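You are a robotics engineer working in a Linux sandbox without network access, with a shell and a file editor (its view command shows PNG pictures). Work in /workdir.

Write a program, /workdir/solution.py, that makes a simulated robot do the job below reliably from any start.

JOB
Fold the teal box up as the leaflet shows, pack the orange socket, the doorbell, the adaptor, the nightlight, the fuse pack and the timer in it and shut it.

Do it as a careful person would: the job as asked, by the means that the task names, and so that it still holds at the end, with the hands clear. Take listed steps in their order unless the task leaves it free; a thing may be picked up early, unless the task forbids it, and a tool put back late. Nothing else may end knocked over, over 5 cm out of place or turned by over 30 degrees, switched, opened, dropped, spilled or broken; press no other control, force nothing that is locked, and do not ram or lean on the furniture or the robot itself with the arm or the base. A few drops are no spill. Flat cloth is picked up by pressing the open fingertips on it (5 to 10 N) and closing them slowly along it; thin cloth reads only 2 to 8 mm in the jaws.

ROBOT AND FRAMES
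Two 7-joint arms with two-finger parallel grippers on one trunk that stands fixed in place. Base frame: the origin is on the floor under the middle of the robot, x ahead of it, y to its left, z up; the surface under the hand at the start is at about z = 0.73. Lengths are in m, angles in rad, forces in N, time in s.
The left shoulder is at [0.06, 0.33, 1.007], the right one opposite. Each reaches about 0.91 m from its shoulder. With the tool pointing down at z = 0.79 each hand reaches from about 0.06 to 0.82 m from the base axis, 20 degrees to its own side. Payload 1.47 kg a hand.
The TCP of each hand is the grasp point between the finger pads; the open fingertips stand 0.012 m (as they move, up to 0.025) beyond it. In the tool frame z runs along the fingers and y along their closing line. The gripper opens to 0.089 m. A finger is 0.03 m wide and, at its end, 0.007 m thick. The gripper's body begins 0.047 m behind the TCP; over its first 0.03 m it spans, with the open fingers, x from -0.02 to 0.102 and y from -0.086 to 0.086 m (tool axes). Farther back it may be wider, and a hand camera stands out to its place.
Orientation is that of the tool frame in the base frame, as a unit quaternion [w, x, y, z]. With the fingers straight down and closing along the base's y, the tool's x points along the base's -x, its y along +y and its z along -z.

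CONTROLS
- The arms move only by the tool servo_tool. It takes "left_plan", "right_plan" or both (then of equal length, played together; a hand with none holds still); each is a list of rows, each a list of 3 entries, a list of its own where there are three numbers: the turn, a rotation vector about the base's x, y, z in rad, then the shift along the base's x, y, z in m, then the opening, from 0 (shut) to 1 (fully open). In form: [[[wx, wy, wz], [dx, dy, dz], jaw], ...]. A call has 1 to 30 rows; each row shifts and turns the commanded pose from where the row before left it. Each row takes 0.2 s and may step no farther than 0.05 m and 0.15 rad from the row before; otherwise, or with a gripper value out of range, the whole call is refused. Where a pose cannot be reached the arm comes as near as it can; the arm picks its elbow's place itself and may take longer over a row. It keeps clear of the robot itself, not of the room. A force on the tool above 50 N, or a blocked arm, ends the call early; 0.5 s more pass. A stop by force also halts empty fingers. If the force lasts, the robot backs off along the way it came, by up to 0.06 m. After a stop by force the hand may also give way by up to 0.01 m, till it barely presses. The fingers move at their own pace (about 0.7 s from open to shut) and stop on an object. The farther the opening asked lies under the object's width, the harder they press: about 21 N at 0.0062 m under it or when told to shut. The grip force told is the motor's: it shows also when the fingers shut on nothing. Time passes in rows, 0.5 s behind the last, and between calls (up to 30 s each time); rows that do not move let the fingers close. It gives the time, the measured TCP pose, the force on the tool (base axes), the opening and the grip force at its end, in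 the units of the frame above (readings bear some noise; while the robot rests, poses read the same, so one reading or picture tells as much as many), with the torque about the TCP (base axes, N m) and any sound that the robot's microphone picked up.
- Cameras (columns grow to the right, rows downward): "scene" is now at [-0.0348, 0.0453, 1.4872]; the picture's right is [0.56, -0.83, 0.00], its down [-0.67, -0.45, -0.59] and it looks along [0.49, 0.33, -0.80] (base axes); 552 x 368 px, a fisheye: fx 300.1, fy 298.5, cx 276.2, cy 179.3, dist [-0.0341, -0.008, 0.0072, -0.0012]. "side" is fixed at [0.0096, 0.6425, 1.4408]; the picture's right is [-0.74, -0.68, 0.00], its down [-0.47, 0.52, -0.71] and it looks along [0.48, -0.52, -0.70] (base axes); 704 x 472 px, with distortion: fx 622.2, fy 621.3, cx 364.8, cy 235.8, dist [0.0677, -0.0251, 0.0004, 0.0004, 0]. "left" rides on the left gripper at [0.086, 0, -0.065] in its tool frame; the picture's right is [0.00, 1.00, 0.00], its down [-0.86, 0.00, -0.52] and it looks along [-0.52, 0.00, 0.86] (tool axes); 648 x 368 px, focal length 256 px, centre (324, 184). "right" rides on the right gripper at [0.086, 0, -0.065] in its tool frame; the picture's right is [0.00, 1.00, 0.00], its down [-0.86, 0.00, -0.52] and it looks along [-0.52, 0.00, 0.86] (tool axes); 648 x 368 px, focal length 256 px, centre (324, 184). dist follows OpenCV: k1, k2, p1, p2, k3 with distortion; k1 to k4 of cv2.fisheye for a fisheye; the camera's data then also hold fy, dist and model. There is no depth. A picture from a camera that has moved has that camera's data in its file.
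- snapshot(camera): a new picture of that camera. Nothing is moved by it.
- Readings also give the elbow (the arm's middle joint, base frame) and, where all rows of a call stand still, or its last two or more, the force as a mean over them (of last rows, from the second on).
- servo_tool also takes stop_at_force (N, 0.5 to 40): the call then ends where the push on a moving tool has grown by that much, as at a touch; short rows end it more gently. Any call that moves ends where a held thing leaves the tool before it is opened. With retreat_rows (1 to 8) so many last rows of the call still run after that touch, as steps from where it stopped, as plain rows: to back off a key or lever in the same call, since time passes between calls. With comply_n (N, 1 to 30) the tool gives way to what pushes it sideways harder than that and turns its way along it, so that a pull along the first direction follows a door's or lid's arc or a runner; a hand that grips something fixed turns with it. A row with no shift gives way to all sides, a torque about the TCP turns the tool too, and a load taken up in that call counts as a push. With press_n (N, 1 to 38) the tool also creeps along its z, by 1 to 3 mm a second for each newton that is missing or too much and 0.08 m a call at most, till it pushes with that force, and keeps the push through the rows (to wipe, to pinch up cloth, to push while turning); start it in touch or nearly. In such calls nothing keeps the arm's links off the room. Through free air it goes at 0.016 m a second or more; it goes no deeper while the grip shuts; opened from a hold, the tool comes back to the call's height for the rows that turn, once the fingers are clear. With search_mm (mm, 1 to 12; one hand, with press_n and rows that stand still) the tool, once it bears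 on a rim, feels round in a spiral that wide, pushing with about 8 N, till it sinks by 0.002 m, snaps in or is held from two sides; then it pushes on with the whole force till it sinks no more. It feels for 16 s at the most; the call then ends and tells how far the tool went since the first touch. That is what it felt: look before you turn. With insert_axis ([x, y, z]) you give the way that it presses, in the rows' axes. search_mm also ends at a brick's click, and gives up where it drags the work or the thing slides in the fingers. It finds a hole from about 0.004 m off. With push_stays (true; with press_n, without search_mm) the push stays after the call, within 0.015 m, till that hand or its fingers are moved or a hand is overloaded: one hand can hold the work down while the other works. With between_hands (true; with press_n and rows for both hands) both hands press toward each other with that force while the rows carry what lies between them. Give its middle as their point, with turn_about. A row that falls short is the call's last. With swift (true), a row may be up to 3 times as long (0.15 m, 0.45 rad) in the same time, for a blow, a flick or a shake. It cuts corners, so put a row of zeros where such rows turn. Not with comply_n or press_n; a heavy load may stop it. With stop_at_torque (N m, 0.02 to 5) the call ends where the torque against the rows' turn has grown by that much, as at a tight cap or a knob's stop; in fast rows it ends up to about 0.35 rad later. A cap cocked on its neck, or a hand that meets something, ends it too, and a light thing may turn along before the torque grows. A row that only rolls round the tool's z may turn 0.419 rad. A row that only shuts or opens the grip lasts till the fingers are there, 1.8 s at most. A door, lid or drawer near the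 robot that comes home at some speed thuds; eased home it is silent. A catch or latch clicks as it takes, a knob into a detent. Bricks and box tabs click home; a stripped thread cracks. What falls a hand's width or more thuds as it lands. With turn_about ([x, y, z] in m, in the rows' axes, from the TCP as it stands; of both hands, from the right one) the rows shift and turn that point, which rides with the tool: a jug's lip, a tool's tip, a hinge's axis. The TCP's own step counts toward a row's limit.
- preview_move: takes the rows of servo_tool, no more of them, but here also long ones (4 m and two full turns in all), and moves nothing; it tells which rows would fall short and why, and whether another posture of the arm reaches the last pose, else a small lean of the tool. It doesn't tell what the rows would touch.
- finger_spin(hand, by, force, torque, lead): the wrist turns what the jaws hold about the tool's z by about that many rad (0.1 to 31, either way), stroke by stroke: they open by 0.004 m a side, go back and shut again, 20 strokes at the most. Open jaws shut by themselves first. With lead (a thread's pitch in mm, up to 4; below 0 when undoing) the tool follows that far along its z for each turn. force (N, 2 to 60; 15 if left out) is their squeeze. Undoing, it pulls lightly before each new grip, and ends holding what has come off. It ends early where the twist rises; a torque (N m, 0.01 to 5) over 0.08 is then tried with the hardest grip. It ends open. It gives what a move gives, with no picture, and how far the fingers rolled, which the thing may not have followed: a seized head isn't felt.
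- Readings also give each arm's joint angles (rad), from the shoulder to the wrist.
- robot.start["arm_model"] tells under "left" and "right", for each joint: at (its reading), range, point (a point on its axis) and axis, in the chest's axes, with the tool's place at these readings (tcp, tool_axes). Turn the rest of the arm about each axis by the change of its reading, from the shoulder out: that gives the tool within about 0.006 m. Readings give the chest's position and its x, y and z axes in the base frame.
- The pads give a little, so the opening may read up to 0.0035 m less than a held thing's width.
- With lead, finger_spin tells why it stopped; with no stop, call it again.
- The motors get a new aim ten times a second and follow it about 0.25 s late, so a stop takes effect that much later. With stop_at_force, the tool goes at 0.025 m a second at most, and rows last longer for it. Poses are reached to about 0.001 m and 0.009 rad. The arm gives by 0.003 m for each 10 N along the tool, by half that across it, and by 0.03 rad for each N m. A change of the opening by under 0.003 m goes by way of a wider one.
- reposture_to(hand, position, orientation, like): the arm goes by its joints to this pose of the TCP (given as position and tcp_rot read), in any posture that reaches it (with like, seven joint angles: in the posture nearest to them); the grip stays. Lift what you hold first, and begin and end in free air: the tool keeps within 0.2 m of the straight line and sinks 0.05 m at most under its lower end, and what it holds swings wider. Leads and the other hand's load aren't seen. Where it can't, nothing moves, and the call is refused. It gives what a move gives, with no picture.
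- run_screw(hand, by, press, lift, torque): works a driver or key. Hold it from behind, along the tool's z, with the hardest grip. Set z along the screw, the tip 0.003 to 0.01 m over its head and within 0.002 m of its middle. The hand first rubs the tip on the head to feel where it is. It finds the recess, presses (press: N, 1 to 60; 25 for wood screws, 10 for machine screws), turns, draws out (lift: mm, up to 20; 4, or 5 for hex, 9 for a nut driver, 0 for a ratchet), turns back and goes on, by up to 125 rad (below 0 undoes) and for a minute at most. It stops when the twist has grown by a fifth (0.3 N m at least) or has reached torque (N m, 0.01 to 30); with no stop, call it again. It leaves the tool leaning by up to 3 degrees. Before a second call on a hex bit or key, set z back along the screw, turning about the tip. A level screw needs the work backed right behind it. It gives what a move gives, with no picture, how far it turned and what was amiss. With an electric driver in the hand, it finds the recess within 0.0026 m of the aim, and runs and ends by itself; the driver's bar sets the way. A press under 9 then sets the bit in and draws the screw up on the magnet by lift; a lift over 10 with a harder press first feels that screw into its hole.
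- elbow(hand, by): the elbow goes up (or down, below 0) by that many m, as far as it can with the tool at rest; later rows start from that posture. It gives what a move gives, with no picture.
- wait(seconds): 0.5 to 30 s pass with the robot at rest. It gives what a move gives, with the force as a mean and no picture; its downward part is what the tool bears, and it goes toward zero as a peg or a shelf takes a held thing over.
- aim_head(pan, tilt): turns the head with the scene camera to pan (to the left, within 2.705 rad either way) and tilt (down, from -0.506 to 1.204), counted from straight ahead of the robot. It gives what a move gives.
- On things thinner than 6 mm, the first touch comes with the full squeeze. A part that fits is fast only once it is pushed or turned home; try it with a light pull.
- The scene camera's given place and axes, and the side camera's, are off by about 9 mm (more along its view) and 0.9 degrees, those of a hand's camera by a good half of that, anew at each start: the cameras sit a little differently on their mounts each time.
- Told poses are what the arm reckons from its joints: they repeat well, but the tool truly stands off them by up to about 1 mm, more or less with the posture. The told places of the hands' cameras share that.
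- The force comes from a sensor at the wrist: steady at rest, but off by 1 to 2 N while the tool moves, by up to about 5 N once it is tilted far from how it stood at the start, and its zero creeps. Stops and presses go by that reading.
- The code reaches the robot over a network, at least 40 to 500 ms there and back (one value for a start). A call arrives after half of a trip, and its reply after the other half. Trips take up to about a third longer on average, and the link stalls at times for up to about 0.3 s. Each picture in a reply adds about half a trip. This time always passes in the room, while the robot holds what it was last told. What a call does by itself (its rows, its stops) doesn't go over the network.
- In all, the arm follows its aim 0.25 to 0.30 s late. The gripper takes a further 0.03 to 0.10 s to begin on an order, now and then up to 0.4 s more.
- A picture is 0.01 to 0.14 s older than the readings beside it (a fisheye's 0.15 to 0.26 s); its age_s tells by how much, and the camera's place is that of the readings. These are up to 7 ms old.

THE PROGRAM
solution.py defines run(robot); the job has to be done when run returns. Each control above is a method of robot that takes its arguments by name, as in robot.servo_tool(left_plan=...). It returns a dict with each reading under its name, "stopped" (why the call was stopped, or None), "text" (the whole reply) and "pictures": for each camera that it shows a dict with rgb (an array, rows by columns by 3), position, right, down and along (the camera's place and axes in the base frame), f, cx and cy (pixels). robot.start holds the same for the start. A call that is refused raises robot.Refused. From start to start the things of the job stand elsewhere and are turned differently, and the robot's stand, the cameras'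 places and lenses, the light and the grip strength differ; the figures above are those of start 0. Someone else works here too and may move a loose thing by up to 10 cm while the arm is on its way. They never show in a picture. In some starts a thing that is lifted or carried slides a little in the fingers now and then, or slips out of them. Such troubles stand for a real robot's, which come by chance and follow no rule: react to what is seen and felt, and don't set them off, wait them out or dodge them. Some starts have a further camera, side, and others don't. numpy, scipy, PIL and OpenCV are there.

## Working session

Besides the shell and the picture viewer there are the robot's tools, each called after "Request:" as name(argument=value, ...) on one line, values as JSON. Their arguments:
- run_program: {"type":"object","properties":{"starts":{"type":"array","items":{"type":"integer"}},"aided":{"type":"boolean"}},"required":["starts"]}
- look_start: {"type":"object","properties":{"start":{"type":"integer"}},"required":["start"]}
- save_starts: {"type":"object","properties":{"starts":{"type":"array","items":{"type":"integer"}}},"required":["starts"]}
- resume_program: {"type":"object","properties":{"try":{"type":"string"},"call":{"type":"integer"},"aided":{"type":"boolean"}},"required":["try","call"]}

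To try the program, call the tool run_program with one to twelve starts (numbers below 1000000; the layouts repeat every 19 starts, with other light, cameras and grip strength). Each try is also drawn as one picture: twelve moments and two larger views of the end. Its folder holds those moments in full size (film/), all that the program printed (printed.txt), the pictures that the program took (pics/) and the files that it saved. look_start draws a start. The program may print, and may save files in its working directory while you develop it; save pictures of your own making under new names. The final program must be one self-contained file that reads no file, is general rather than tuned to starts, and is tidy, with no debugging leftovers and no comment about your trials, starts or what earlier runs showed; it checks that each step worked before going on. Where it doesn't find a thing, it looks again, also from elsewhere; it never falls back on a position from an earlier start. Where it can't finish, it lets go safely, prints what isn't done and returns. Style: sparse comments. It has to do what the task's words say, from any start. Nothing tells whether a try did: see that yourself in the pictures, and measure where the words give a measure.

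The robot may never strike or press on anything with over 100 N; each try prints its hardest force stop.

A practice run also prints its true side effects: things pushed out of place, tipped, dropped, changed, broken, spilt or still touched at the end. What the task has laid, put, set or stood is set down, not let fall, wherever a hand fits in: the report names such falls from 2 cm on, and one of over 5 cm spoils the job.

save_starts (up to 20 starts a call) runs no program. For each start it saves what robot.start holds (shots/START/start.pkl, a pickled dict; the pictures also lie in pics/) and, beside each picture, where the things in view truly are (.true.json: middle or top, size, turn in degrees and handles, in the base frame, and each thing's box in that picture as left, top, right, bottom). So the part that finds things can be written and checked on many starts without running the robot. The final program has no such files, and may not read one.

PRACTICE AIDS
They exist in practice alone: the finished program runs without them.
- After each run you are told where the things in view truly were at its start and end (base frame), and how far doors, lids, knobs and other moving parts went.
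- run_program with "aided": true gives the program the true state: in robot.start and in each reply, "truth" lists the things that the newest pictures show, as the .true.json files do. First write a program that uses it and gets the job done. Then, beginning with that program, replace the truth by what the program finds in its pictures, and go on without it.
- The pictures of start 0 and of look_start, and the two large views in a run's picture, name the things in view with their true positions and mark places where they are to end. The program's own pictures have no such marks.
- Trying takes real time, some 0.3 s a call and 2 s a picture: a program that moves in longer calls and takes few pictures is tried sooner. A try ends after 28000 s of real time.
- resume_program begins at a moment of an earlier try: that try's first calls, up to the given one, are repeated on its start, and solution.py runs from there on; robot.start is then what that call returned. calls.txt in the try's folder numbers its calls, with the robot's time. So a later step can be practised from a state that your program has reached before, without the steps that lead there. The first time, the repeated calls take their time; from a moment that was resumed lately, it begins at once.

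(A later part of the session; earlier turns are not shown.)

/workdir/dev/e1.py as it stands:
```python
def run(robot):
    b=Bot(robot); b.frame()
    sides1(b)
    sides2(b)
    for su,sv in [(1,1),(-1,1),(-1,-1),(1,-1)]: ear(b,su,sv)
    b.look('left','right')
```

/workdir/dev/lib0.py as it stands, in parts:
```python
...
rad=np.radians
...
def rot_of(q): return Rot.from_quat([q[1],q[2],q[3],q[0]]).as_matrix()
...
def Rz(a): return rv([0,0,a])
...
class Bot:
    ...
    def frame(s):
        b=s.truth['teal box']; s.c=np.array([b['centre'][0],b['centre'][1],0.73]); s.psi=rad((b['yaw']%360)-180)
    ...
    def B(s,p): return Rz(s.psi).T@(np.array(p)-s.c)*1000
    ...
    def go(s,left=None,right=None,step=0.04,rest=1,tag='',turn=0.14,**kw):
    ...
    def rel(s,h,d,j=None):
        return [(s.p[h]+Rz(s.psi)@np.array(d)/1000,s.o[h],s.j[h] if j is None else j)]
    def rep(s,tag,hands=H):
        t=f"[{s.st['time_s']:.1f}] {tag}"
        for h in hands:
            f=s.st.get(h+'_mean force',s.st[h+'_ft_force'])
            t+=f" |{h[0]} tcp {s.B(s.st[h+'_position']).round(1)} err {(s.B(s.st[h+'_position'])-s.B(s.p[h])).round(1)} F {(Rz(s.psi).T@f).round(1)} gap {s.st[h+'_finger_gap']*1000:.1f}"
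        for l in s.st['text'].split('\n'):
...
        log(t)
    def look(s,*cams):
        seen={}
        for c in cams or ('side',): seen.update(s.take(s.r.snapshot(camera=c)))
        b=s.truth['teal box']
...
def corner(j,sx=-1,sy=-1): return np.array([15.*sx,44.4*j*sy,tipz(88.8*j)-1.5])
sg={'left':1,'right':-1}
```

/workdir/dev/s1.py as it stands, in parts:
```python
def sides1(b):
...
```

View /workdir/tmp/a.png

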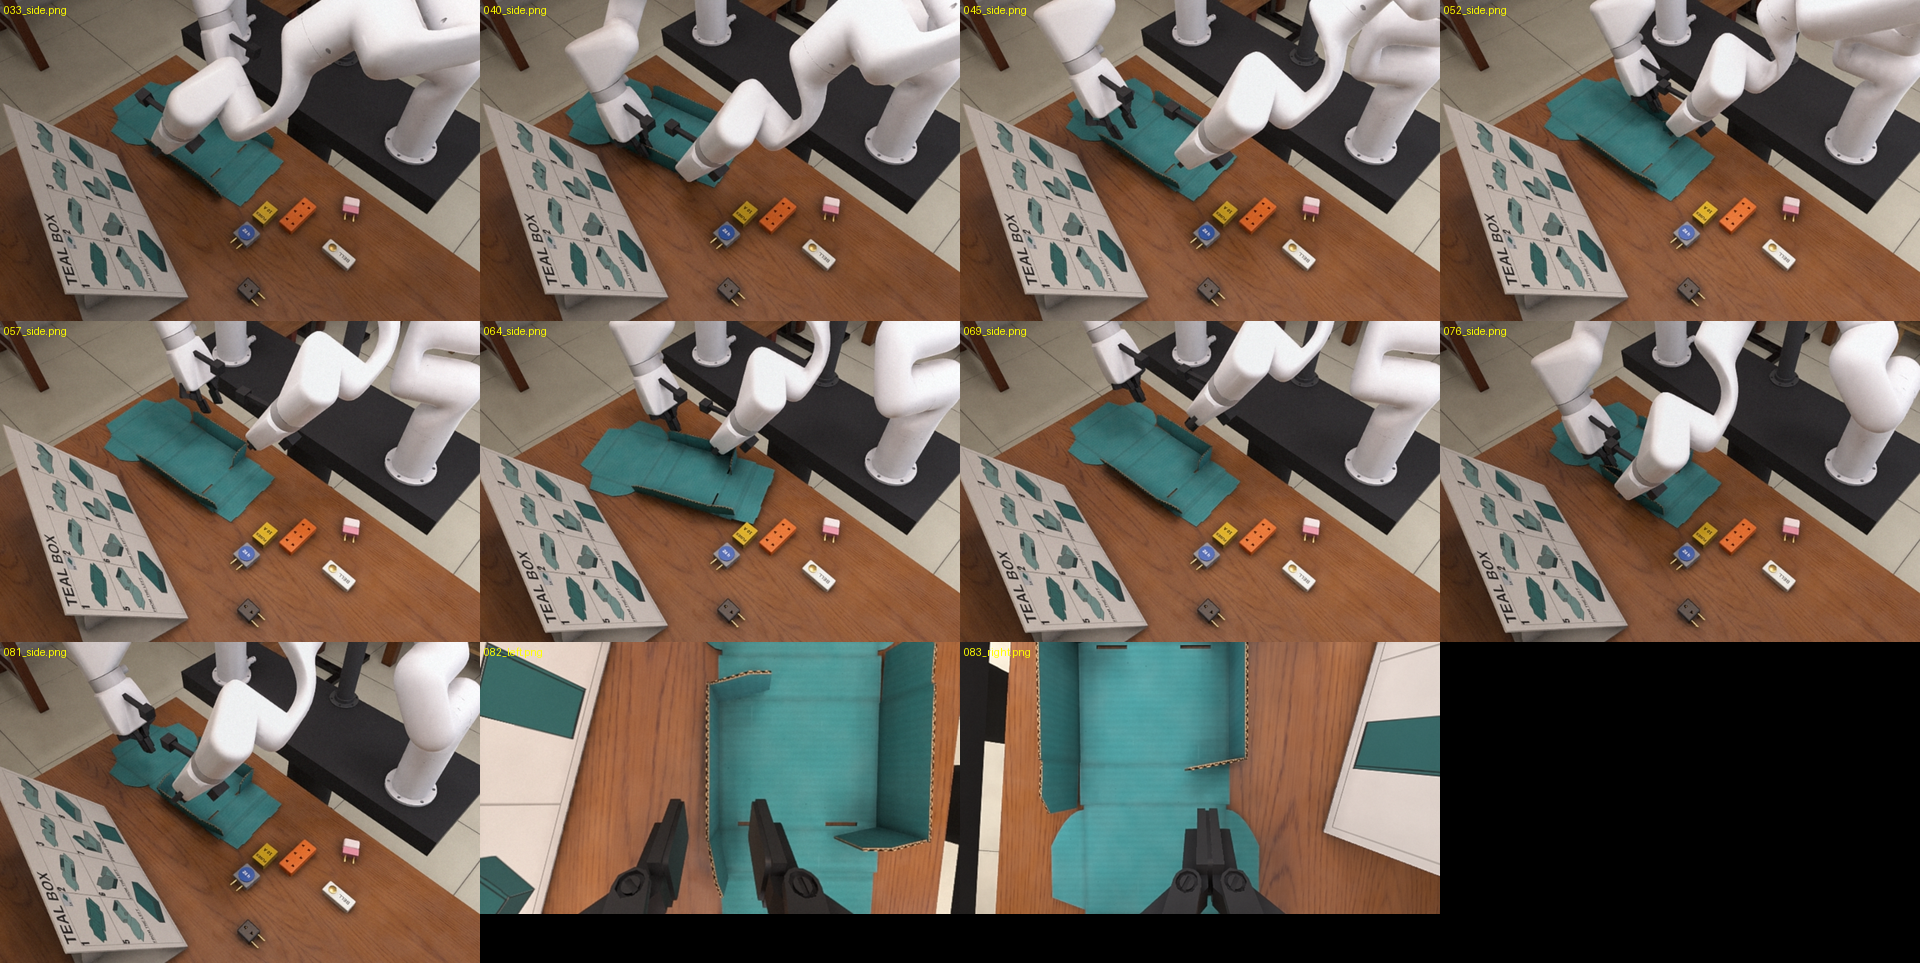

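```bash
cd /workdir && ls && cat dev/lib0.py && cat dev/s1.py && cat dev/e1.py && cat dev/L && cat dev/show.py
```

```text
dev
pics
runs
shots
solution.py
start0
tmp
import numpy as np, json
from scipy.spatial.transform import Rotation as Rot
np.set_printoptions(precision=4, suppress=True, linewidth=200)
rad=np.radians
def log(*a):
    with open('log.txt','a') as f: print(*a,file=f)
def rot_of(q): return Rot.from_quat([q[1],q[2],q[3],q[0]]).as_matrix()
def rv(v): return Rot.from_rotvec(v).as_matrix()
def Rz(a): return rv([0,0,a])
def tool_rot(o):
    "o = (az, lean_x, lean_y) degrees: camera side azimuth and where the wrist leans"
    return rv([-rad(o[2]),rad(o[1]),0])@Rz(rad(o[0]))@np.diag([1.,-1,-1])
def ori_of(R):
    up=-R[:,2]; s=np.hypot(up[0],up[1]); a=np.arctan2(s,up[2])
    l=up[:2]/max(s,1e-9)*a
    x=(rv([-l[1],l[0],0]).T@R)[:,0]
    az=np.degrees(np.arctan2(x[1],x[0]))
    if az<-165: az+=360
    return np.array([az,*np.degrees(l)])
H=('left','right')
class Bot:
    def __init__(s,robot):
        s.r=robot; s.st=robot.start; s.p={}; s.o={}; s.j={}
        for h in H:
            s.sync(h); s.j[h]=min(1.0,s.st[h+'_finger_gap']/0.0888)
            if s.j[h]<0.08: s.j[h]=0.0
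        s.c=np.zeros(3); s.psi=0; s.truth={}
        s.take(s.st)
    def take(s,r):
        for t in r.get('truth',[]): s.truth[t['name']]=t
        return {t['name']:t for t in r.get('truth',[])}
    def frame(s):
        b=s.truth['teal box']; s.c=np.array([b['centre'][0],b['centre'][1],0.73]); s.psi=rad((b['yaw']%360)-180)
    def sync(s,h):
        s.p[h]=np.array(s.st[h+'_position']); s.o[h]=ori_of(rot_of(s.st[h+'_tcp_rot']))
    def W(s,p): return s.c+Rz(s.psi)@(np.array(p,float)/1000)
    def B(s,p): return Rz(s.psi).T@(np.array(p)-s.c)*1000
    def WO(s,o): return np.array([o[0]+np.degrees(s.psi),*(Rz(s.psi)[:2,:2]@np.array(o[1:],float))])
    def pose(s,p,o,off=(0,0,0)):
        o=s.WO(o); return s.W(p)-tool_rot(o)@(np.array(off)/1000),o
    def rows(s,h,way,step,turn=0.14):
        rows=[]; p,o=s.p[h],s.o[h]
        for q,oo,j in way:
            oo=np.array(oo,float)
            n=int(max(1,np.ceil(np.linalg.norm(q-p)/step-1e-6),np.ceil((abs(oo[0]-o[0])+np.linalg.norm(oo[1:]-o[1:]))/np.degrees(turn))))
            for k in range(n):
                a,b=o+(oo-o)*k/n,o+(oo-o)*(k+1)/n
                rows.append([Rot.from_matrix(tool_rot(b)@tool_rot(a).T).as_rotvec().tolist(),((q-p)/n).tolist(),float(j)])
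            p,o=q,oo; s.j[h]=j
        s.p[h],s.o[h]=p,o
        return rows
    def go(s,left=None,right=None,step=0.04,rest=1,tag='',turn=0.14,**kw):
        plan={h:s.rows(h,w,step,turn) for h,w in (('left',left),('right',right)) if w}
        n=max(len(v) for v in plan.values())+rest
        for h,v in plan.items(): v+= [[[0,0,0],[0,0,0],float(s.j[h])]]*(n-len(v))
        for k in range(0,n,30):
            s.st=s.r.servo_tool(**{h+'_plan':v[k:k+30] for h,v in plan.items()},**kw)
            if s.st['stopped']:
                for h in plan: s.sync(h)
                break
        s.rep(tag,plan)
        return s.st['stopped']
    def press(s,h,n,rows=4,**kw):
        s.st=s.r.servo_tool(**{h+'_plan':[[[0,0,0],[0,0,0],float(s.j[h])]]*rows},press_n=n,push_stays=True,insert_axis=[0,0,-1],**kw)
        s.sync(h); s.rep('press',[h])
    def rel(s,h,d,j=None):
        return [(s.p[h]+Rz(s.psi)@np.array(d)/1000,s.o[h],s.j[h] if j is None else j)]
    def rep(s,tag,hands=H):
        t=f"[{s.st['time_s']:.1f}] {tag}"
        for h in hands:
            f=s.st.get(h+'_mean force',s.st[h+'_ft_force'])
            t+=f" |{h[0]} tcp {s.B(s.st[h+'_position']).round(1)} err {(s.B(s.st[h+'_position'])-s.B(s.p[h])).round(1)} F {(Rz(s.psi).T@f).round(1)} gap {s.st[h+'_finger_gap']*1000:.1f}"
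        for l in s.st['text'].split('\n'):
            if not l.startswith(('left','right','time','chest','head','truth')): t+=' || '+('touch' if 'as much as was asked' in l else l[:200])
        log(t)
    def look(s,*cams):
        seen={}
        for c in cams or ('side',): seen.update(s.take(s.r.snapshot(camera=c)))
        b=s.truth['teal box']
        log('    ',b['centre'],b['yaw'],b['tilt'],{''.join(w[0] for w in n.split()[2:]):t['now'] for n,t in seen.items() if 'now' in t and abs(t['now'])>0.5})
def tipz(gap): return 12+np.sqrt(55**2-(gap/2-8.9)**2)-42.04
def corner(j,sx=-1,sy=-1): return np.array([15.*sx,44.4*j*sy,tipz(88.8*j)-1.5])
sg={'left':1,'right':-1}
def sides1(b):
    P=b.pose
    J=0.5; tip=corner(J)
    O=lambda h,l=8:(-90*sg[h],l*sg[h],35*sg[h])
    T=lambda h:b.B(b.st[h+'_position']+rot_of(b.st[h+'_tcp_rot'])@np.array(tip)/1000)
    F=lambda h:Rz(b.psi).T@b.st[h+'_ft_force']
    both=lambda f,**k:b.go(left=f('left'),right=f('right'),**k)
    both(lambda h:[(*P((100*sg[h],150*sg[h],200),(-90*sg[h],0,0)),J)],tag='up')
    both(lambda h:[(*P((147*sg[h],0,60),O(h),tip),J),(*P((147*sg[h],0,12),O(h),tip),J)],tag='over')
    for h in H:
        b.go(**{h:b.rel(h,(0,0,-20))},tag='touch',stop_at_force=3)
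    both(lambda h:b.rel(h,(0,0,0.3)))
    p0={h:b.p[h].copy() for h in H}; z0={h:T(h)[2] for h in H}
    D=lambda h,x,z:(p0[h]+Rz(b.psi)@np.array([-sg[h]*(7+x),0,z])/1000,b.o[h],J)
    x=0; dz={h:0 for h in H}; last=0
    arc=lambda z:48.5-np.sqrt(48.5**2-z*z)
    for f,z in [(0,0),(6,0),(10,0),(14,5),(19,7),(21,9),(20,14),(17,20),(13,26),(9,33)]:
        f0=(F('left')[0]-F('right')[0])/2
        if f: x+=(f-f0)/1.5+arc(z)-arc(last)
        last=z
        both(lambda h:[D(h,x,z+dz[h])],step=0.01,rest=0,tag=f'{f},{z} x{x:.1f}')
        for h in H: dz[h]+=0.9*(z-(T(h)[2]-z0[h]))*(f>0)
    b.look('side')
    both(lambda h:[D(h,-7,20)],step=0.01)
    b.look('side'); b.frame()

def sides2(b,amax=162):
    P=b.pose
    both=lambda f,**k:b.go(left=f('left'),right=f('right'),**k)
    J=0.36; tip=corner(J)
    def at(h,a):
        if a<=90:
            u=91.5+48.5*np.cos(rad(a))+1.5*np.sin(rad(a)); z=1.5+48.5*np.sin(rad(a))-10
            u-=9*np.tan(rad(10))
        else:
            u=91.5+38*np.cos(rad(a))+1.5*np.sin(rad(a)); z=1.5+38*np.sin(rad(a))-1.5*np.cos(rad(a))
        return (*P((u*sg[h],0,max(z,5)),(-90*sg[h],np.interp(a,[0,90,160],[14,10,20])*sg[h],30*sg[h]),tip),J)
    both(lambda h:[(*P((150*sg[h],0,25),(-90*sg[h],14*sg[h],30*sg[h]),tip),J)],rest=3)
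    both(lambda h:[(*P((146*sg[h],0,6),(-90*sg[h],14*sg[h],30*sg[h]),tip),J)])
    both(lambda h:[at(h,x) for x in list(np.arange(18,amax,6))+[amax]],rest=2,tag=f'a{amax}')
    b.look('side')
    both(lambda h:[at(h,x) for x in np.arange(amax,65,-8)],rest=2,tag=f'back')
    both(lambda h:b.rel(h,(5*sg[h],0,70)))
    b.look('side'); b.frame()

def ear(b,su,sv,amax=157):
    P=b.pose
    fold,hold=('left','right') if sv>0 else ('right','left')
    oh=(90*sv,0,-30*sv); of=(-90*sv,0,30*sv)
    tipc=(0,0,25)
    b.go(**{hold:[(*P((91.5*su,-40*sv,110),oh,tipc),0.4)],fold:[(*P((110*su,105*sv,110),of,tipc),0)]},tag='over')
    b.go(**{hold:[(*P((91.5*su,-30*sv,24),oh,tipc),0.4)],fold:[(*P((112*su,105*sv,28),of,tipc),0)]},step=0.02)
    b.go(**{hold:b.rel(hold,(0,0,0),0)},tag='pinch')
    def at(a):
        d=np.array([-su*np.sin(rad(a)),sv*np.cos(rad(a))]); n=np.array([su*np.cos(rad(a)),sv*np.sin(rad(a))])
        c=np.array([91.5*su,71*sv])+36*d
        c=c+n*1.5+np.array([np.tanh(n[0]*4)*9,13*sv*np.tanh(abs(n[1])*2.5)])
        return (*P((c[0],c[1],28),of,tipc),0)
    b.go(**{fold:[at(a) for a in list(np.arange(0,amax,8))+[amax]]},rest=2,tag='ear')
    b.look('side')
    b.go(**{fold:[at(a) for a in np.arange(amax,60,-12)]+[(*P((60*su,115*sv,110),of,tipc),0)]},tag='back')
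    b.go(**{hold:b.rel(hold,(0,0,0),0.4)},tag='open')
    b.go(**{hold:[(*P((91.5*su,-40*sv,110),oh,tipc),0.4)]})
    b.look('side'); b.frame()
def run(robot):
    b=Bot(robot); b.frame()
    sides1(b)
    sides2(b)
    for su,sv in [(1,1),(-1,1),(-1,-1),(1,-1)]: ear(b,su,sv)
    b.look('left','right')
#!/bin/bash
d=$(ls -d /workdir/runs/* | tail -1); cat $d/log.txt | cut -c1-${1:-220} | sed 's/  */ /g; s/\[ /[/g'; tail -5 $d/printed.txt; date
"show.py RUN [names or -N] : montage of a run's pictures into tmp/a.png"
import sys,glob,os,numpy as np
from PIL import Image,ImageDraw
a=sys.argv[1:]
d=sorted(glob.glob('/workdir/runs/*'))[-1] if a[0]=='last' else sorted(glob.glob('/workdir/runs/%s*'%a[0]))[0]
fs=sorted(glob.glob(d+'/pics/*.png'))
cols=3; W=648; crop=None; sel=[]
for x in a[1:]:
    if x.startswith('c='): cols=int(x[2:])
    elif x.startswith('w='): W=int(x[2:])
    elif x.startswith('crop='): crop=tuple(map(int,x[5:].split(',')))
    elif x.startswith('-'): sel+=fs[int(x):]
    else: sel+=[f for f in fs if x in os.path.basename(f) and (x.startswith('000') or not os.path.basename(f).startswith('000'))]
ims=[]
for f in sel:
    im=Image.open(f).convert('RGB')
    if crop: im=im.crop(crop)
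    im=im.resize((W,int(im.height*W/im.width)),Image.LANCZOS)
    ImageDraw.Draw(im).text((4,4),os.path.basename(f),fill=(255,255,0)); ims.append(im)
h=max(i.height for i in ims); cols=min(cols,len(ims))
o=Image.new('RGB',(W*cols,h*-(-len(ims)//cols)))
for k,im in enumerate(ims): o.paste(im,(k%cols*W,k//cols*h))
o.save('/workdir/tmp/a.png'); print(d,len(ims),o.size)
```

View /workdir/start0/pics/000_scene.png

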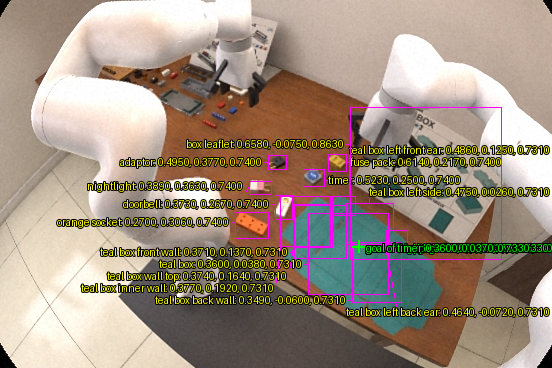

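```bash
cd /workdir && ls runs/ runs/013_start9 runs/013_start9/film && dev/L 260 && ls tmp
```

```text
runs/:
002_start0
003_start9
004_start9
005_start9
006_start9
007_start9
008_start9
009_start9
010_start9
011_start9
012_start9
013_start9

runs/013_start9:
calls.txt
film
film.png
log.txt
pics
printed.txt
solution.py

runs/013_start9/film:
00_0s.png
01_12s.png
02_23s.png
03_29s.png
04_41s.png
05_52s.png
06_64s.png
07_74s.png
08_86s.png
09_93s.png
10_104s.png
11_111s.png
[8.3] up |l tcp [99.6 150.5 198.1] err [-0.4 0.5 -1.9] F [-0.2 -0.3 -0.3] gap 44.7 |r tcp [-99.5 -149.8 200.2] err [0.5 0.2 0.2] F [0.2 -0.4 -0.1] gap 44.1
[10.7] over |l tcp [127.6 1.3 38.8] err [-0.9 0.2 -2.4] F [0.2 0.3 -0.1] gap 44.7 |r tcp [-127.7 -1. 40.8] err [0.8 0.1 -0.4] F [-0.4 -0.2 0. ] gap 44.1
[12.1] touch |l tcp [127.8 1.3 31.3] err [0. 0. 0.] F [-0.3 -0.1 1.9] gap 44.4 || touch
[13.5] touch |r tcp [-127.8 -1.3 30.9] err [0. 0. 0.] F [-0.5 -1.2 2.2] gap 44.4 || touch
[14.6] |l tcp [128. 1.3 31.3] err [0.2 0.1 -0.3] F [-0.3 0. 1.1] gap 44.4 |r tcp [-128. -1. 30.9] err [-0.2 0.3 -0.3] F [-0.4 -0.4 1. ] gap 44.4
[15.6] 0,0 x0.0 |l tcp [121.4 1.5 31.5] err [0.6 0.3 -0.1] F [1.3 0.1 -0.1] gap 44.7 |r tcp [-121.7 -1.4 31. ] err [-0.9 -0.1 -0.2] F [-1.9 0.1 0.3] gap 44.4
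[16.4] 6,0 x2.9 |l tcp [121.6 2.1 32.2] err [3.8 0.8 0.6] F [4.4 -0.5 -0.4] gap 45.6 |r tcp [-120.2 -0.9 30.7] err [-2.4 0.3 -0.5] F [-6. -0.7 2. ] gap 45.6
[17.3] 10,0 x6.1 |l tcp [120.9 3.3 32.1] err [6.3 2. 1.4] F [8. -0.1 -0.2] gap 46.5 |r tcp [-119.1 -0.7 30.6] err [-4.5 0.5 -0.7] F [-9.1 0.1 3.3] gap 46.5
[18.2] 14,5 x10.0 |l tcp [120.7 4.8 37. ] err [9.9 3.5 2.2] F [12.3 0. -0.1] gap 47.7 |r tcp [-117.7 -1.9 32.6] err [-6.9 -0.7 -3.8] F [-12.7 -0.2 -0.5] gap 47.1
[19.7] 19,7 x14.6 |l tcp [120. 5.6 40.3] err [13.8 4.3 4.5] F [15.9 0.3 0.8] gap 48.3 |r tcp [-115. -1.4 37.6] err [-8.8 -0.1 -3.5] F [-16. -0.6 0. ] gap 48.0
[20.6] 21,9 x18.3 |l tcp [119.5 6.1 40.5] err [17. 4.8 5. ] F [19. -0.2 1.2] gap 49.2 |r tcp [-113.5 -1.7 38.6] err [-11. -0.4 -4.4] F [-20.6 -0.7 0.7] gap 49.2
[21.4] 20,14 x19.7 |l tcp [118.1 6.7 46. ] err [17. 5.5 6.3] F [19.4 0.5 2.4] gap 49.5 |r tcp [-111.6 -1.6 43.8] err [-10.4 -0.3 -4.9] F [-20.7 -0.5 1.6] gap 49.2
[22.3] 17,20 x19.9 |l tcp [116.3 6.1 50.7] err [15.3 4.8 6.3] F [17.5 1.5 3.6] gap 49.2 |r tcp [-109.5 -0.8 52.2] err [-8.5 0.5 -3. ] F [-16.6 -1.4 3.6] gap 48.3
[23.2] 13,26 x20.4 |l tcp [114.2 5.2 55.8] err [13.8 3.9 5.5] F [14.3 1.3 3.9] gap 48.3 |r tcp [-107. -0.8 58. ] err [-6.6 0.5 -1.6] F [-13.3 -0.1 4. ] gap 47.7
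[24.1] 9,33 x22.6 |l tcp [109. 4.9 63.3] err [10.9 3.6 5.2] F [10.8 1.9 4.9] gap 47.7 |r tcp [-102.9 -0.7 64. ] err [-4.7 0.5 -1.3] F [-10.5 0.1 4.1] gap 46.8
 [0.425, -0.033, 0.731] -174.0 0 {'ls': 42.2, 'rs': 43.7}
[26.0] |l tcp [128.2 0.9 51.3] err [0.4 -0.3 -0.3] F [0.2 -0.2 0.2] gap 44.7 |r tcp [-127.8 -0.8 51.2] err [0. 0.5 0. ] F [-0.7 0.3 -0.3] gap 44.4
 [0.421, -0.035, 0.732] -174.0 0 {'rs': 18.0, 'ls': 17.4}
[27.9] |l tcp [141. -1. 55.8] err [0.2 -0.4 0.4] F [0.1 -0.1 0. ] gap 31.5 |r tcp [-140.4 1.3 55.1] err [0.3 0.7 -0.3] F [-0.2 -0.1 0.2] gap 32.4
[29.0] |l tcp [136.9 -1. 36.6] err [0.2 -0.4 0.2] F [-0. -0.4 0.3] gap 31.5 |r tcp [-136.2 1.1 36.4] err [0.5 0.5 0. ] F [0.1 -0.6 -0.2] gap 32.4
[35.6] a162 |l tcp [59.3 -0.6 55.6] err [9.6 -0.3 9.8] F [9. 0.3 13.7] gap 33.6 |r tcp [-55.2 2.4 51.4] err [-5.5 2. 5.6] F [-17.1 -2.4 19.8] gap 35.1
 [0.425, -0.034, 0.731] -175.0 0 {'rs': 145.3, 'ls': 143.9, 'rfe': -17.3, 'rbe': -17.4, 'lbe': -14.3, 'lfe': -14.1}
[39.5] back |l tcp [100.2 -1. 65.3] err [-0. -0.2 -0.4] F [0.1 0.1 0.1] gap 31.5 |r tcp [-100.1 1.1 65.6] err [0.1 0.3 -0.1] F [-0.3 -0.1 0.3] gap 32.1
[40.8] |l tcp [104.7 -0.8 136.1] err [-0.6 -0.1 0.4] F [0.3 0.1 -0.1] gap 31.5 |r tcp [-105.1 1.3 136. ] err [0.1 0.5 0.3] F [-0.1 -0.4 0. ] gap 32.1
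 [0.423, -0.036, 0.731] -175.0 0 {'ls': 78.7, 'rs': 78.7, 'lfe': -4.3, 'rfe': -6.1, 'lbe': -4.5, 'rbe': -6.2}
[43.3] over |l tcp [110.1 117.1 132. ] err [0.1 -0.4 0.3] F [-0.4 0.2 0.2] gap 0.0 |r tcp [92.5 -52.2 131.3] err [1. 0.3 -0.4] F [-0.8 0.1 0. ] gap 36.0
[45.2] |l tcp [119. 118. 58.2] err [7. 0.5 8.5] F [4.7 1. 14. ] gap 0.0 |r tcp [92.5 -41.9 45.6] err [1. 0.6 -0.1] F [0.7 -0.2 0.6] gap 36.0
[46.4] pinch |r tcp [91.2 -41.8 47.7] err [-0.3 0.7 2. ] F [-0.2 -0.9 2.8] gap 5.1
[51.7] ear |l tcp [76.9 80.2 59.6] err [9.8 19.5 9.9] F [-4.4 35.7 28.5] gap 0.0
 [0.432, -0.093, 0.734] -164.0 2 {'ls': 95.0, 'lfe': 1.0, 'lbe': -4.5, 'fw': 2.1, 'bw': -1.9}
[55.2] back |l tcp [60.1 127.1 131.5] err [0.1 -0.4 -0.2] F [0.1 0.3 0. ] gap 0.0
[56.7] open |r tcp [91.8 -42. 45.3] err [0.3 0.5 -0.4] F [-0.2 0. -0.4] gap 36.0
[58.3] |r tcp [91.6 -51.5 131.1] err [0.1 1. -0.6] F [-0. -0.1 -0.8] gap 36.0
 [0.425, -0.056, 0.732] -175.0 0 {'ls': 78.8, 'lfe': 11.2, 'lbe': -4.5, 'fw': 0.9, 'rfe': -6.1}
[60.4] over |l tcp [-110. 116.8 131.2] err [-0. -0.7 -0.5] F [0.1 0.2 -0.1] gap 0.0 |r tcp [-91. -51.4 131.3] err [0.5 1.1 -0.4] F [-0.3 0.1 0. ] gap 36.0
[62.3] |l tcp [-111.5 111.6 62.4] err [0. 0. 0.] F [-0.4 0.2 0.6] gap 0.0 |r tcp [-91.4 -41.7 50.1] err [0. 0. 0.] F [-0.2 -0.1 0. ] gap 36.0 || stops so far: 1, the hardest at 52 N || stopped in row 6 (left hand): the force on the tool passed its limi
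[63.8] pinch |r tcp [-89.3 -41.3 53.4] err [2. 0.4 3.3] F [0.7 0.4 5.2] gap 3.3 || stops so far: 1, the hardest at 52 N
[69.1] ear |l tcp [-66.4 60.7 50.4] err [0.7 -0. 0.7] F [0.8 0.7 0.1] gap 0.0 || stops so far: 1, the hardest at 52 N
 [0.428, -0.061, 0.731] -175.0 0 {'rfe': 155.7, 'rs': 89.1, 'rbe': -6.1, 'lfe': 11.2}
[72.6] back |l tcp [-60.4 127.2 132.5] err [-0.4 -0.3 0.8] F [-0.1 -0.2 0.4] gap 0.0 || stops so far: 1, the hardest at 52 N
[74.5] open |r tcp [-89.8 -41.6 53.4] err [1.6 0.1 3.3] F [-0.1 -0. -0.1] gap 36.0 || stops so far: 1, the hardest at 52 N
[75.9] |r tcp [-91.7 -53.4 131.1] err [-0.2 -0.9 -0.6] F [0.2 -0.2 -0.3] gap 36.0 || stops so far: 1, the hardest at 52 N
 [0.428, -0.061, 0.731] -175.0 0 {'rs': 79.1, 'rfe': 82.9, 'rbe': -6.1, 'lfe': 11.2}
[77.7] over |l tcp [-91.3 52. 132.5] err [0.2 -0.5 0.8] F [0.5 0.1 0.1] gap 36.0 |r tcp [-110.5 -117.9 132.1] err [-0.5 -0.4 0.4] F [0.1 0.1 -0.3] gap 0.0 || stops so far: 1, the hardest at 52 N
[79.7] |l tcp [-91.7 42.6 45.9] err [-0.2 0.1 0.2] F [0. 0. 0.4] gap 36.0 |r tcp [-107.7 -118.4 57.7] err [4.3 -0.9 8. ] F [-3.7 -1.4 24.3] gap 0.0 || stops so far: 1, the hardest at 52 N
[81.2] pinch |l tcp [-91.2 42.3 46.9] err [0.3 -0.2 1.2] F [0.1 -0.1 1.8] gap 2.7 || stops so far: 1, the hardest at 52 N
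[86.5] ear |r tcp [-56.6 -78.5 58.6] err [10.5 -17.7 8.9] F [4.3 -34.3 22.4] gap 0.0 || stops so far: 1, the hardest at 52 N
 [0.429, 0.005, 0.736] -156.0 4 {'rs': 92.2, 'rbe': -2.6, 'rfe': 82.7, 'fw': -2.5, 'bw': 3.9}
[90.0] back |r tcp [-60.7 -127.6 131. ] err [-0.7 -0.1 -0.7] F [-0.4 0.1 -0.3] gap 0.0 || stops so far: 1, the hardest at 52 N
[91.2] open |l tcp [-91.5 42. 46. ] err [0. -0.5 0.3] F [-0.2 -0.3 0.2] gap 36.0 || stops so far: 1, the hardest at 52 N
[93.0] |l tcp [-91.6 52. 132.3] err [-0.1 -0.5 0.6] F [-0.1 0.1 0.2] gap 36.0 || stops so far: 1, the hardest at 52 N
 [0.427, -0.043, 0.732] -175.0 0 {'rfe': 82.6, 'rs': 79.1, 'rbe': -4.1}
[95.1] over |l tcp [91.9 52.2 132.6] err [0.4 -0.3 0.9] F [-0.1 -0.4 0.1] gap 36.0 |r tcp [110.2 -116.5 131.7] err [0.2 1. 0. ] F [-0.1 0.1 -0.1] gap 0.0 || stops so far: 1, the hardest at 52 N
[97.0] |l tcp [91.9 42.1 46.7] err [0.4 -0.4 1. ] F [0. 0. -0.2] gap 36.0 |r tcp [111.3 -117.4 49.3] err [-0.7 0.1 -0.4] F [-0.4 -0.6 0.2] gap 0.0 || stops so far: 1, the hardest at 52 N
[98.2] pinch |l tcp [91.7 42.2 50.9] err [0.2 -0.3 5.2] F [-1.9 0.6 6.2] gap 12.3 || stops so far: 1, the hardest at 52 N
[103.5] ear |r tcp [67.1 -60.7 49.9] err [0. 0. 0.2] F [-0.9 -0.1 0.1] gap 0.0 || stops so far: 1, the hardest at 52 N
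 [0.427, -0.038, 0.731] -175.0 0 {'lbe': 150.5, 'ls': 89.1, 'lfe': 11.2}
[107.0] back |r tcp [59.7 -127.1 132. ] err [-0.3 0.4 0.3] F [-0.3 -0.1 -0.5] gap 0.0 || stops so far: 1, the hardest at 52 N
[108.9] open |l tcp [93. 42.5 52. ] err [1.5 -0. 6.3] F [-0. -0.2 0.2] gap 36.0 || stops so far: 1, the hardest at 52 N
[110.4] |l tcp [91.8 51.6 132.4] err [0.3 -0.9 0.7] F [0.2 -0. 0.1] gap 36.0 || stops so far: 1, the hardest at 52 N
 [0.427, -0.038, 0.732] -175.0 0 {'lbe': 79.4, 'ls': 79.0, 'lfe': 11.2}
 [0.427, -0.038, 0.732] -175.0 0 {'lbe': 79.4, 'ls': 79.0, 'lfe': 11.2}
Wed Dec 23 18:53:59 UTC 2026
a.png
b.png
g.py
m.py
ortho.py
scenes0.png
scenes12.png
scenes18.png
scenes6.png
```

```bash
cd /workdir && python3 - <<'E'
import json
t=json.load(open('shots/9/pics/000_scene.true.json')) if __import__('os').path.exists('shots/9/pics/000_scene.true.json') else None
import glob
print(glob.glob('shots/9/*'),glob.glob('shots/9/pics/*'))
t=json.load(open(glob.glob('shots/9/**/*scene*.true.json',recursive=True)[0]))
for x in (t if isinstance(t,list) else t['things']): print(x)
E
cat runs/013_start9/printed.txt; cat runs/013_start9/calls.txt | head -30
```

```text
['shots/9/start.pkl', 'shots/9/pics'] ['shots/9/pics/000_scene.png', 'shots/9/pics/000_left.json', 'shots/9/pics/000_left.png', 'shots/9/pics/000_side.true.json', 'shots/9/pics/000_scene.json', 'shots/9/pics/000_scene.true.json', 'shots/9/pics/000_right.true.json', 'shots/9/pics/000_right.png', 'shots/9/pics/000_left.true.json', 'shots/9/pics/000_side.json', 'shots/9/pics/000_right.json', 'shots/9/pics/000_side.png']
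{'name': 'teal box', 'centre': [0.422, -0.035, 0.731], 'size': [0.183, 0.148, 0.003], 'yaw': -175.0, 'tilt': 0, 'foot_top_z': [0.73, 0.733], 'box': [311, 192, 367, 257]}
{'name': 'orange socket', 'centre': [0.419, 0.262, 0.74], 'size': [0.09, 0.037, 0.021], 'yaw': -180.0, 'tilt': 0, 'foot_top_z': [0.73, 0.751], 'box': [231, 185, 252, 215]}
{'name': 'teal box inside', 'top': [0.422, -0.037, 0.733], 'size': [0.156, 0.111], 'yaw': -175.0}
{'name': 'doorbell', 'centre': [0.429, 0.384, 0.74], 'size': [0.068, 0.03, 0.02], 'yaw': -91.0, 'tilt': 0, 'foot_top_z': [0.73, 0.75], 'box': [194, 181, 218, 195]}
{'name': 'adaptor', 'centre': [0.618, 0.311, 0.74], 'size': [0.034, 0.054, 0.02], 'yaw': -179.0, 'tilt': 0, 'foot_top_z': [0.73, 0.75], 'box': [240, 142, 258, 155]}
{'name': 'nightlight', 'centre': [0.321, 0.336, 0.74], 'size': [0.036, 0.06, 0.02], 'yaw': 120.0, 'tilt': 0, 'foot_top_z': [0.73, 0.75], 'box': [199, 212, 214, 231]}
{'name': 'fuse pack', 'centre': [0.469, 0.206, 0.74], 'size': [0.034, 0.05, 0.02], 'yaw': -88.0, 'tilt': 0, 'foot_top_z': [0.73, 0.75], 'box': [256, 181, 272, 199]}
{'name': 'timer', 'centre': [0.543, 0.212, 0.74], 'size': [0.044, 0.062, 0.021], 'yaw': 88.0, 'tilt': 0, 'foot_top_z': [0.73, 0.751], 'box': [260, 163, 278, 182]}
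{'name': 'teal box left side', 'centre': [0.538, -0.025, 0.731], 'moves': 'turns', 'axis': [0.09, -1.0, 0.0], 'pivot': [0.513, -0.027, 0.731], 'now': 0.0, 'shut_open': [90.0, 0.0], 'box': [320, 181, 366, 200]}
{'name': 'teal box front wall', 'centre': [0.413, 0.063, 0.731], 'moves': 'turns', 'axis': [1.0, 0.09, 0.0], 'pivot': [0.416, 0.039, 0.731], 'now': -0.0, 'shut_open': [90.0, 0.0], 'box': [293, 190, 319, 249]}
{'name': 'teal box back wall', 'centre': [0.431, -0.133, 0.731], 'moves': 'turns', 'axis': [-1.0, -0.09, 0.0], 'pivot': [0.429, -0.109, 0.731], 'now': -0.0, 'shut_open': [90.0, 0.0], 'box': [363, 200, 383, 258]}
{'name': 'teal box left front ear', 'centre': [0.529, 0.075, 0.731], 'handles': [[0.517, 0.097, 0.731]], 'moves': 'turns', 'axis': [1.0, 0.09, 0.0], 'pivot': [0.532, 0.046, 0.731], 'now': -0.0, 'shut_open': [90.0, 0.0], 'box': [300, 179, 321, 193]}
{'name': 'teal box left back ear', 'centre': [0.546, -0.122, 0.731], 'handles': [[0.539, -0.144, 0.731]], 'moves': 'turns', 'axis': [-1.0, -0.09, 0.0], 'pivot': [0.545, -0.095, 0.731], 'now': 0.0, 'shut_open': [90.0, 0.0], 'box': [365, 188, 382, 202]}
{'name': 'teal box wall top', 'centre': [0.411, 0.091, 0.731], 'moves': 'turns', 'axis': [1.0, 0.09, 0.0], 'pivot': [0.411, 0.088, 0.731], 'now': -0.0, 'shut_open': [90.0, 0.0], 'box': [291, 191, 303, 245]}
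{'name': 'teal box inner wall', 'centre': [0.408, 0.118, 0.731], 'handles': [[0.407, 0.135, 0.731]], 'moves': 'turns', 'axis': [1.0, 0.09, 0.0], 'pivot': [0.411, 0.094, 0.731], 'now': -0.0, 'shut_open': [90.0, 0.0], 'box': [274, 190, 300, 244]}
{'name': 'teal box right side', 'centre': [0.306, -0.045, 0.731], 'moves': 'turns', 'axis': [-0.09, 1.0, 0.0], 'pivot': [0.331, -0.043, 0.731], 'now': 0.0, 'shut_open': [90.0, 0.0], 'box': [310, 246, 364, 274]}
1 6.7 s servo_tool
2 8.3 s servo_tool
3 10.7 s servo_tool
4 12.1 s servo_tool
5 13.5 s servo_tool
6 14.6 s servo_tool
7 15.6 s servo_tool
8 16.4 s servo_tool
9 17.3 s servo_tool
10 18.2 s servo_tool
11 19.7 s servo_tool
12 20.6 s servo_tool
13 21.4 s servo_tool
14 22.3 s servo_tool
15 23.2 s servo_tool
16 24.1 s servo_tool
17 24.2 s snapshot
18 26.0 s servo_tool
19 26.1 s snapshot
20 27.9 s servo_tool
21 29.0 s servo_tool
22 35.6 s servo_tool
23 35.7 s snapshot
24 39.5 s servo_tool
25 40.8 s servo_tool
26 41.1 s snapshot
27 43.3 s servo_tool
28 45.2 s servo_tool
29 46.4 s servo_tool
30 51.7 s servo_tool
```

```bash
cd /workdir && python3 - <<'E'
s=open('dev/s1.py').read()
i=s.index('def sides2')
s=s[:i]+'''def hold(b,t):
    while t>0: b.st=b.r.wait(seconds=min(t,30)); t-=30
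    b.rep('held')

def sides2(b,amax=140,t=120):
    P=b.pose
    both=lambda f,**k:b.go(left=f('left'),right=f('right'),**k)
    J=0.36; tip=corner(J)
    def at(h,a):
        if a<=90:
            u=91.5+48.5*np.cos(rad(a))+1.5*np.sin(rad(a)); z=1.5+48.5*np.sin(rad(a))-10
            u-=9*np.tan(rad(10))
        else:
            u=91.5+38*np.cos(rad(a))+1.5*np.sin(rad(a)); z=1.5+38*np.sin(rad(a))-1.5*np.cos(rad(a))
        return (*P((u*sg[h],0,max(z,5)),(-90*sg[h],np.interp(a,[0,90,160],[14,10,20])*sg[h],30*sg[h]),tip),J)
    both(lambda h:[(*P((150*sg[h],0,25),(-90*sg[h],14*sg[h],30*sg[h]),tip),J)],rest=3)
    both(lambda h:[(*P((146*sg[h],0,6),(-90*sg[h],14*sg[h],30*sg[h]),tip),J)])
    both(lambda h:[at(h,x) for x in list(np.arange(18,amax,6))+[amax]],rest=2,tag=f'a{amax}')
    b.look('side')
    for k in range(t//30): hold(b,30)
    both(lambda h:[at(h,x) for x in np.arange(amax,65,-8)],rest=2,tag=f'back')
    both(lambda h:b.rel(h,(5*sg[h],0,70)))
    b.look('side'); b.frame()

def ear(b,su,sv,amax=163,t=10):
    P=b.pose
    fold,hold_=('left','right') if sv>0 else ('right','left')
    oh=(90*sv,0,-30*sv); of=(-90*sv,0,30*sv)
    tipc=(0,0,25)
    b.go(**{hold_:[(*P((93*su,-40*sv,100),oh,tipc),0.45)],fold:[(*P((126*su,105*sv,100),of,tipc),0)]},tag='over')
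    b.go(**{hold_:[(*P((93*su,-30*sv,50),oh,tipc),0.45),(*P((91.5*su,-30*sv,24),oh,tipc),0.45)],fold:[(*P((126*su,105*sv,50),of,tipc),0),(*P((126*su,105*sv,28),of,tipc),0)]},step=0.02)
    b.go(**{hold_:b.rel(hold_,(0,0,0),0)},tag='pinch')
    def at(a):
        d=np.array([-su*np.sin(rad(a)),sv*np.cos(rad(a))]); n=np.array([su*np.cos(rad(a)),sv*np.sin(rad(a))])
        c=np.array([91.5*su,71*sv])+36*d
        c=c+n*1.5+np.array([np.tanh(n[0]*4)*9,13*sv*np.tanh(abs(n[1])*2.5)])
        return (*P((c[0],c[1],28),of,tipc),0)
    b.go(**{fold:[at(a) for a in list(np.arange(0,amax,8))+[amax]]},rest=2,tag='ear')
    b.look('side'); hold(b,t)
    b.go(**{fold:[at(a) for a in np.arange(amax,60,-12)]+[(*P((60*su,115*sv,100),of,tipc),0)]},tag='back')
    b.go(**{hold_:b.rel(hold_,(0,0,0),0.45)},tag='open')
    b.go(**{hold_:[(*P((91.5*su,-40*sv,100),oh,tipc),0.45)]})
    b.look('side'); b.frame()

def front1(b,U=-78):
    P=b.pose; h='left'
    oh=(90,0,-30); tipc=(0,0,25)
    J=0.5; tip=corner(J); O=(0,-35,8)
    b.go(right=[(*P((-93,-50,100),oh,tipc),0.45)],left=[(*P((0,170,120),(-45,0,20),tipc),J),(*P((U,184,80),O,tip),J)],tag='over')
    b.go(right=[(*P((-93,-40,50),oh,tipc),0.45),(*P((-91.5,-40,24),oh,tipc),0.45)],left=[(*P((U,184,12),O,tip),J)],step=0.02)
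    b.go(right=b.rel('right',(0,0,0),0),tag='pinch')
    b.go(left=b.rel(h,(0,0,-20)),tag='touch',stop_at_force=3)
    T=lambda:b.B(b.st[h+'_position']+rot_of(b.st[h+'_tcp_rot'])@np.array(tip)/1000)
    F=lambda:Rz(b.psi).T@b.st[h+'_ft_force']
    b.go(left=b.rel(h,(0,0,0.3)))
    p0=b.p[h].copy(); z0=T()[2]; f00=F()
    D=lambda x,z:(p0+Rz(b.psi)@np.array([0,-(8+x),z])/1000,b.o[h],J)
    x=0; dz=0; last=0; R=101.5
    arc=lambda z:R-np.sqrt(R**2-z*z)
    for f,z in [(0,0),(4,0),(7,0),(10,4),(12,8),(12,16),(11,28),(9,42),(7,56),(6,70)]:
        if f: x+=(f-(F()-f00)[1])/1.5+arc(z)-arc(last)
        last=z
        b.go(left=[D(x,z+dz)],step=0.008,rest=0,tag=f'{f},{z} x{x:.1f}')
        dz+=0.9*(z-(T()[2]-z0))*(f>0)
    b.look('side')
    b.go(left=[D(-5,60)],step=0.02)
    b.look('side','left')
'''
open('dev/s1.py','w').write(s)
open('dev/e1.py','w').write('''def run(robot):
    b=Bot(robot); b.frame()
    sides1(b)
    sides2(b)
    for su,sv in [(1,-1),(-1,-1),(1,1),(-1,1)]: ear(b,su,sv)
    front1(b)
''')
E
cat dev/lib0.py dev/s1.py dev/e1.py > solution.py
```

```text
(no output)
```

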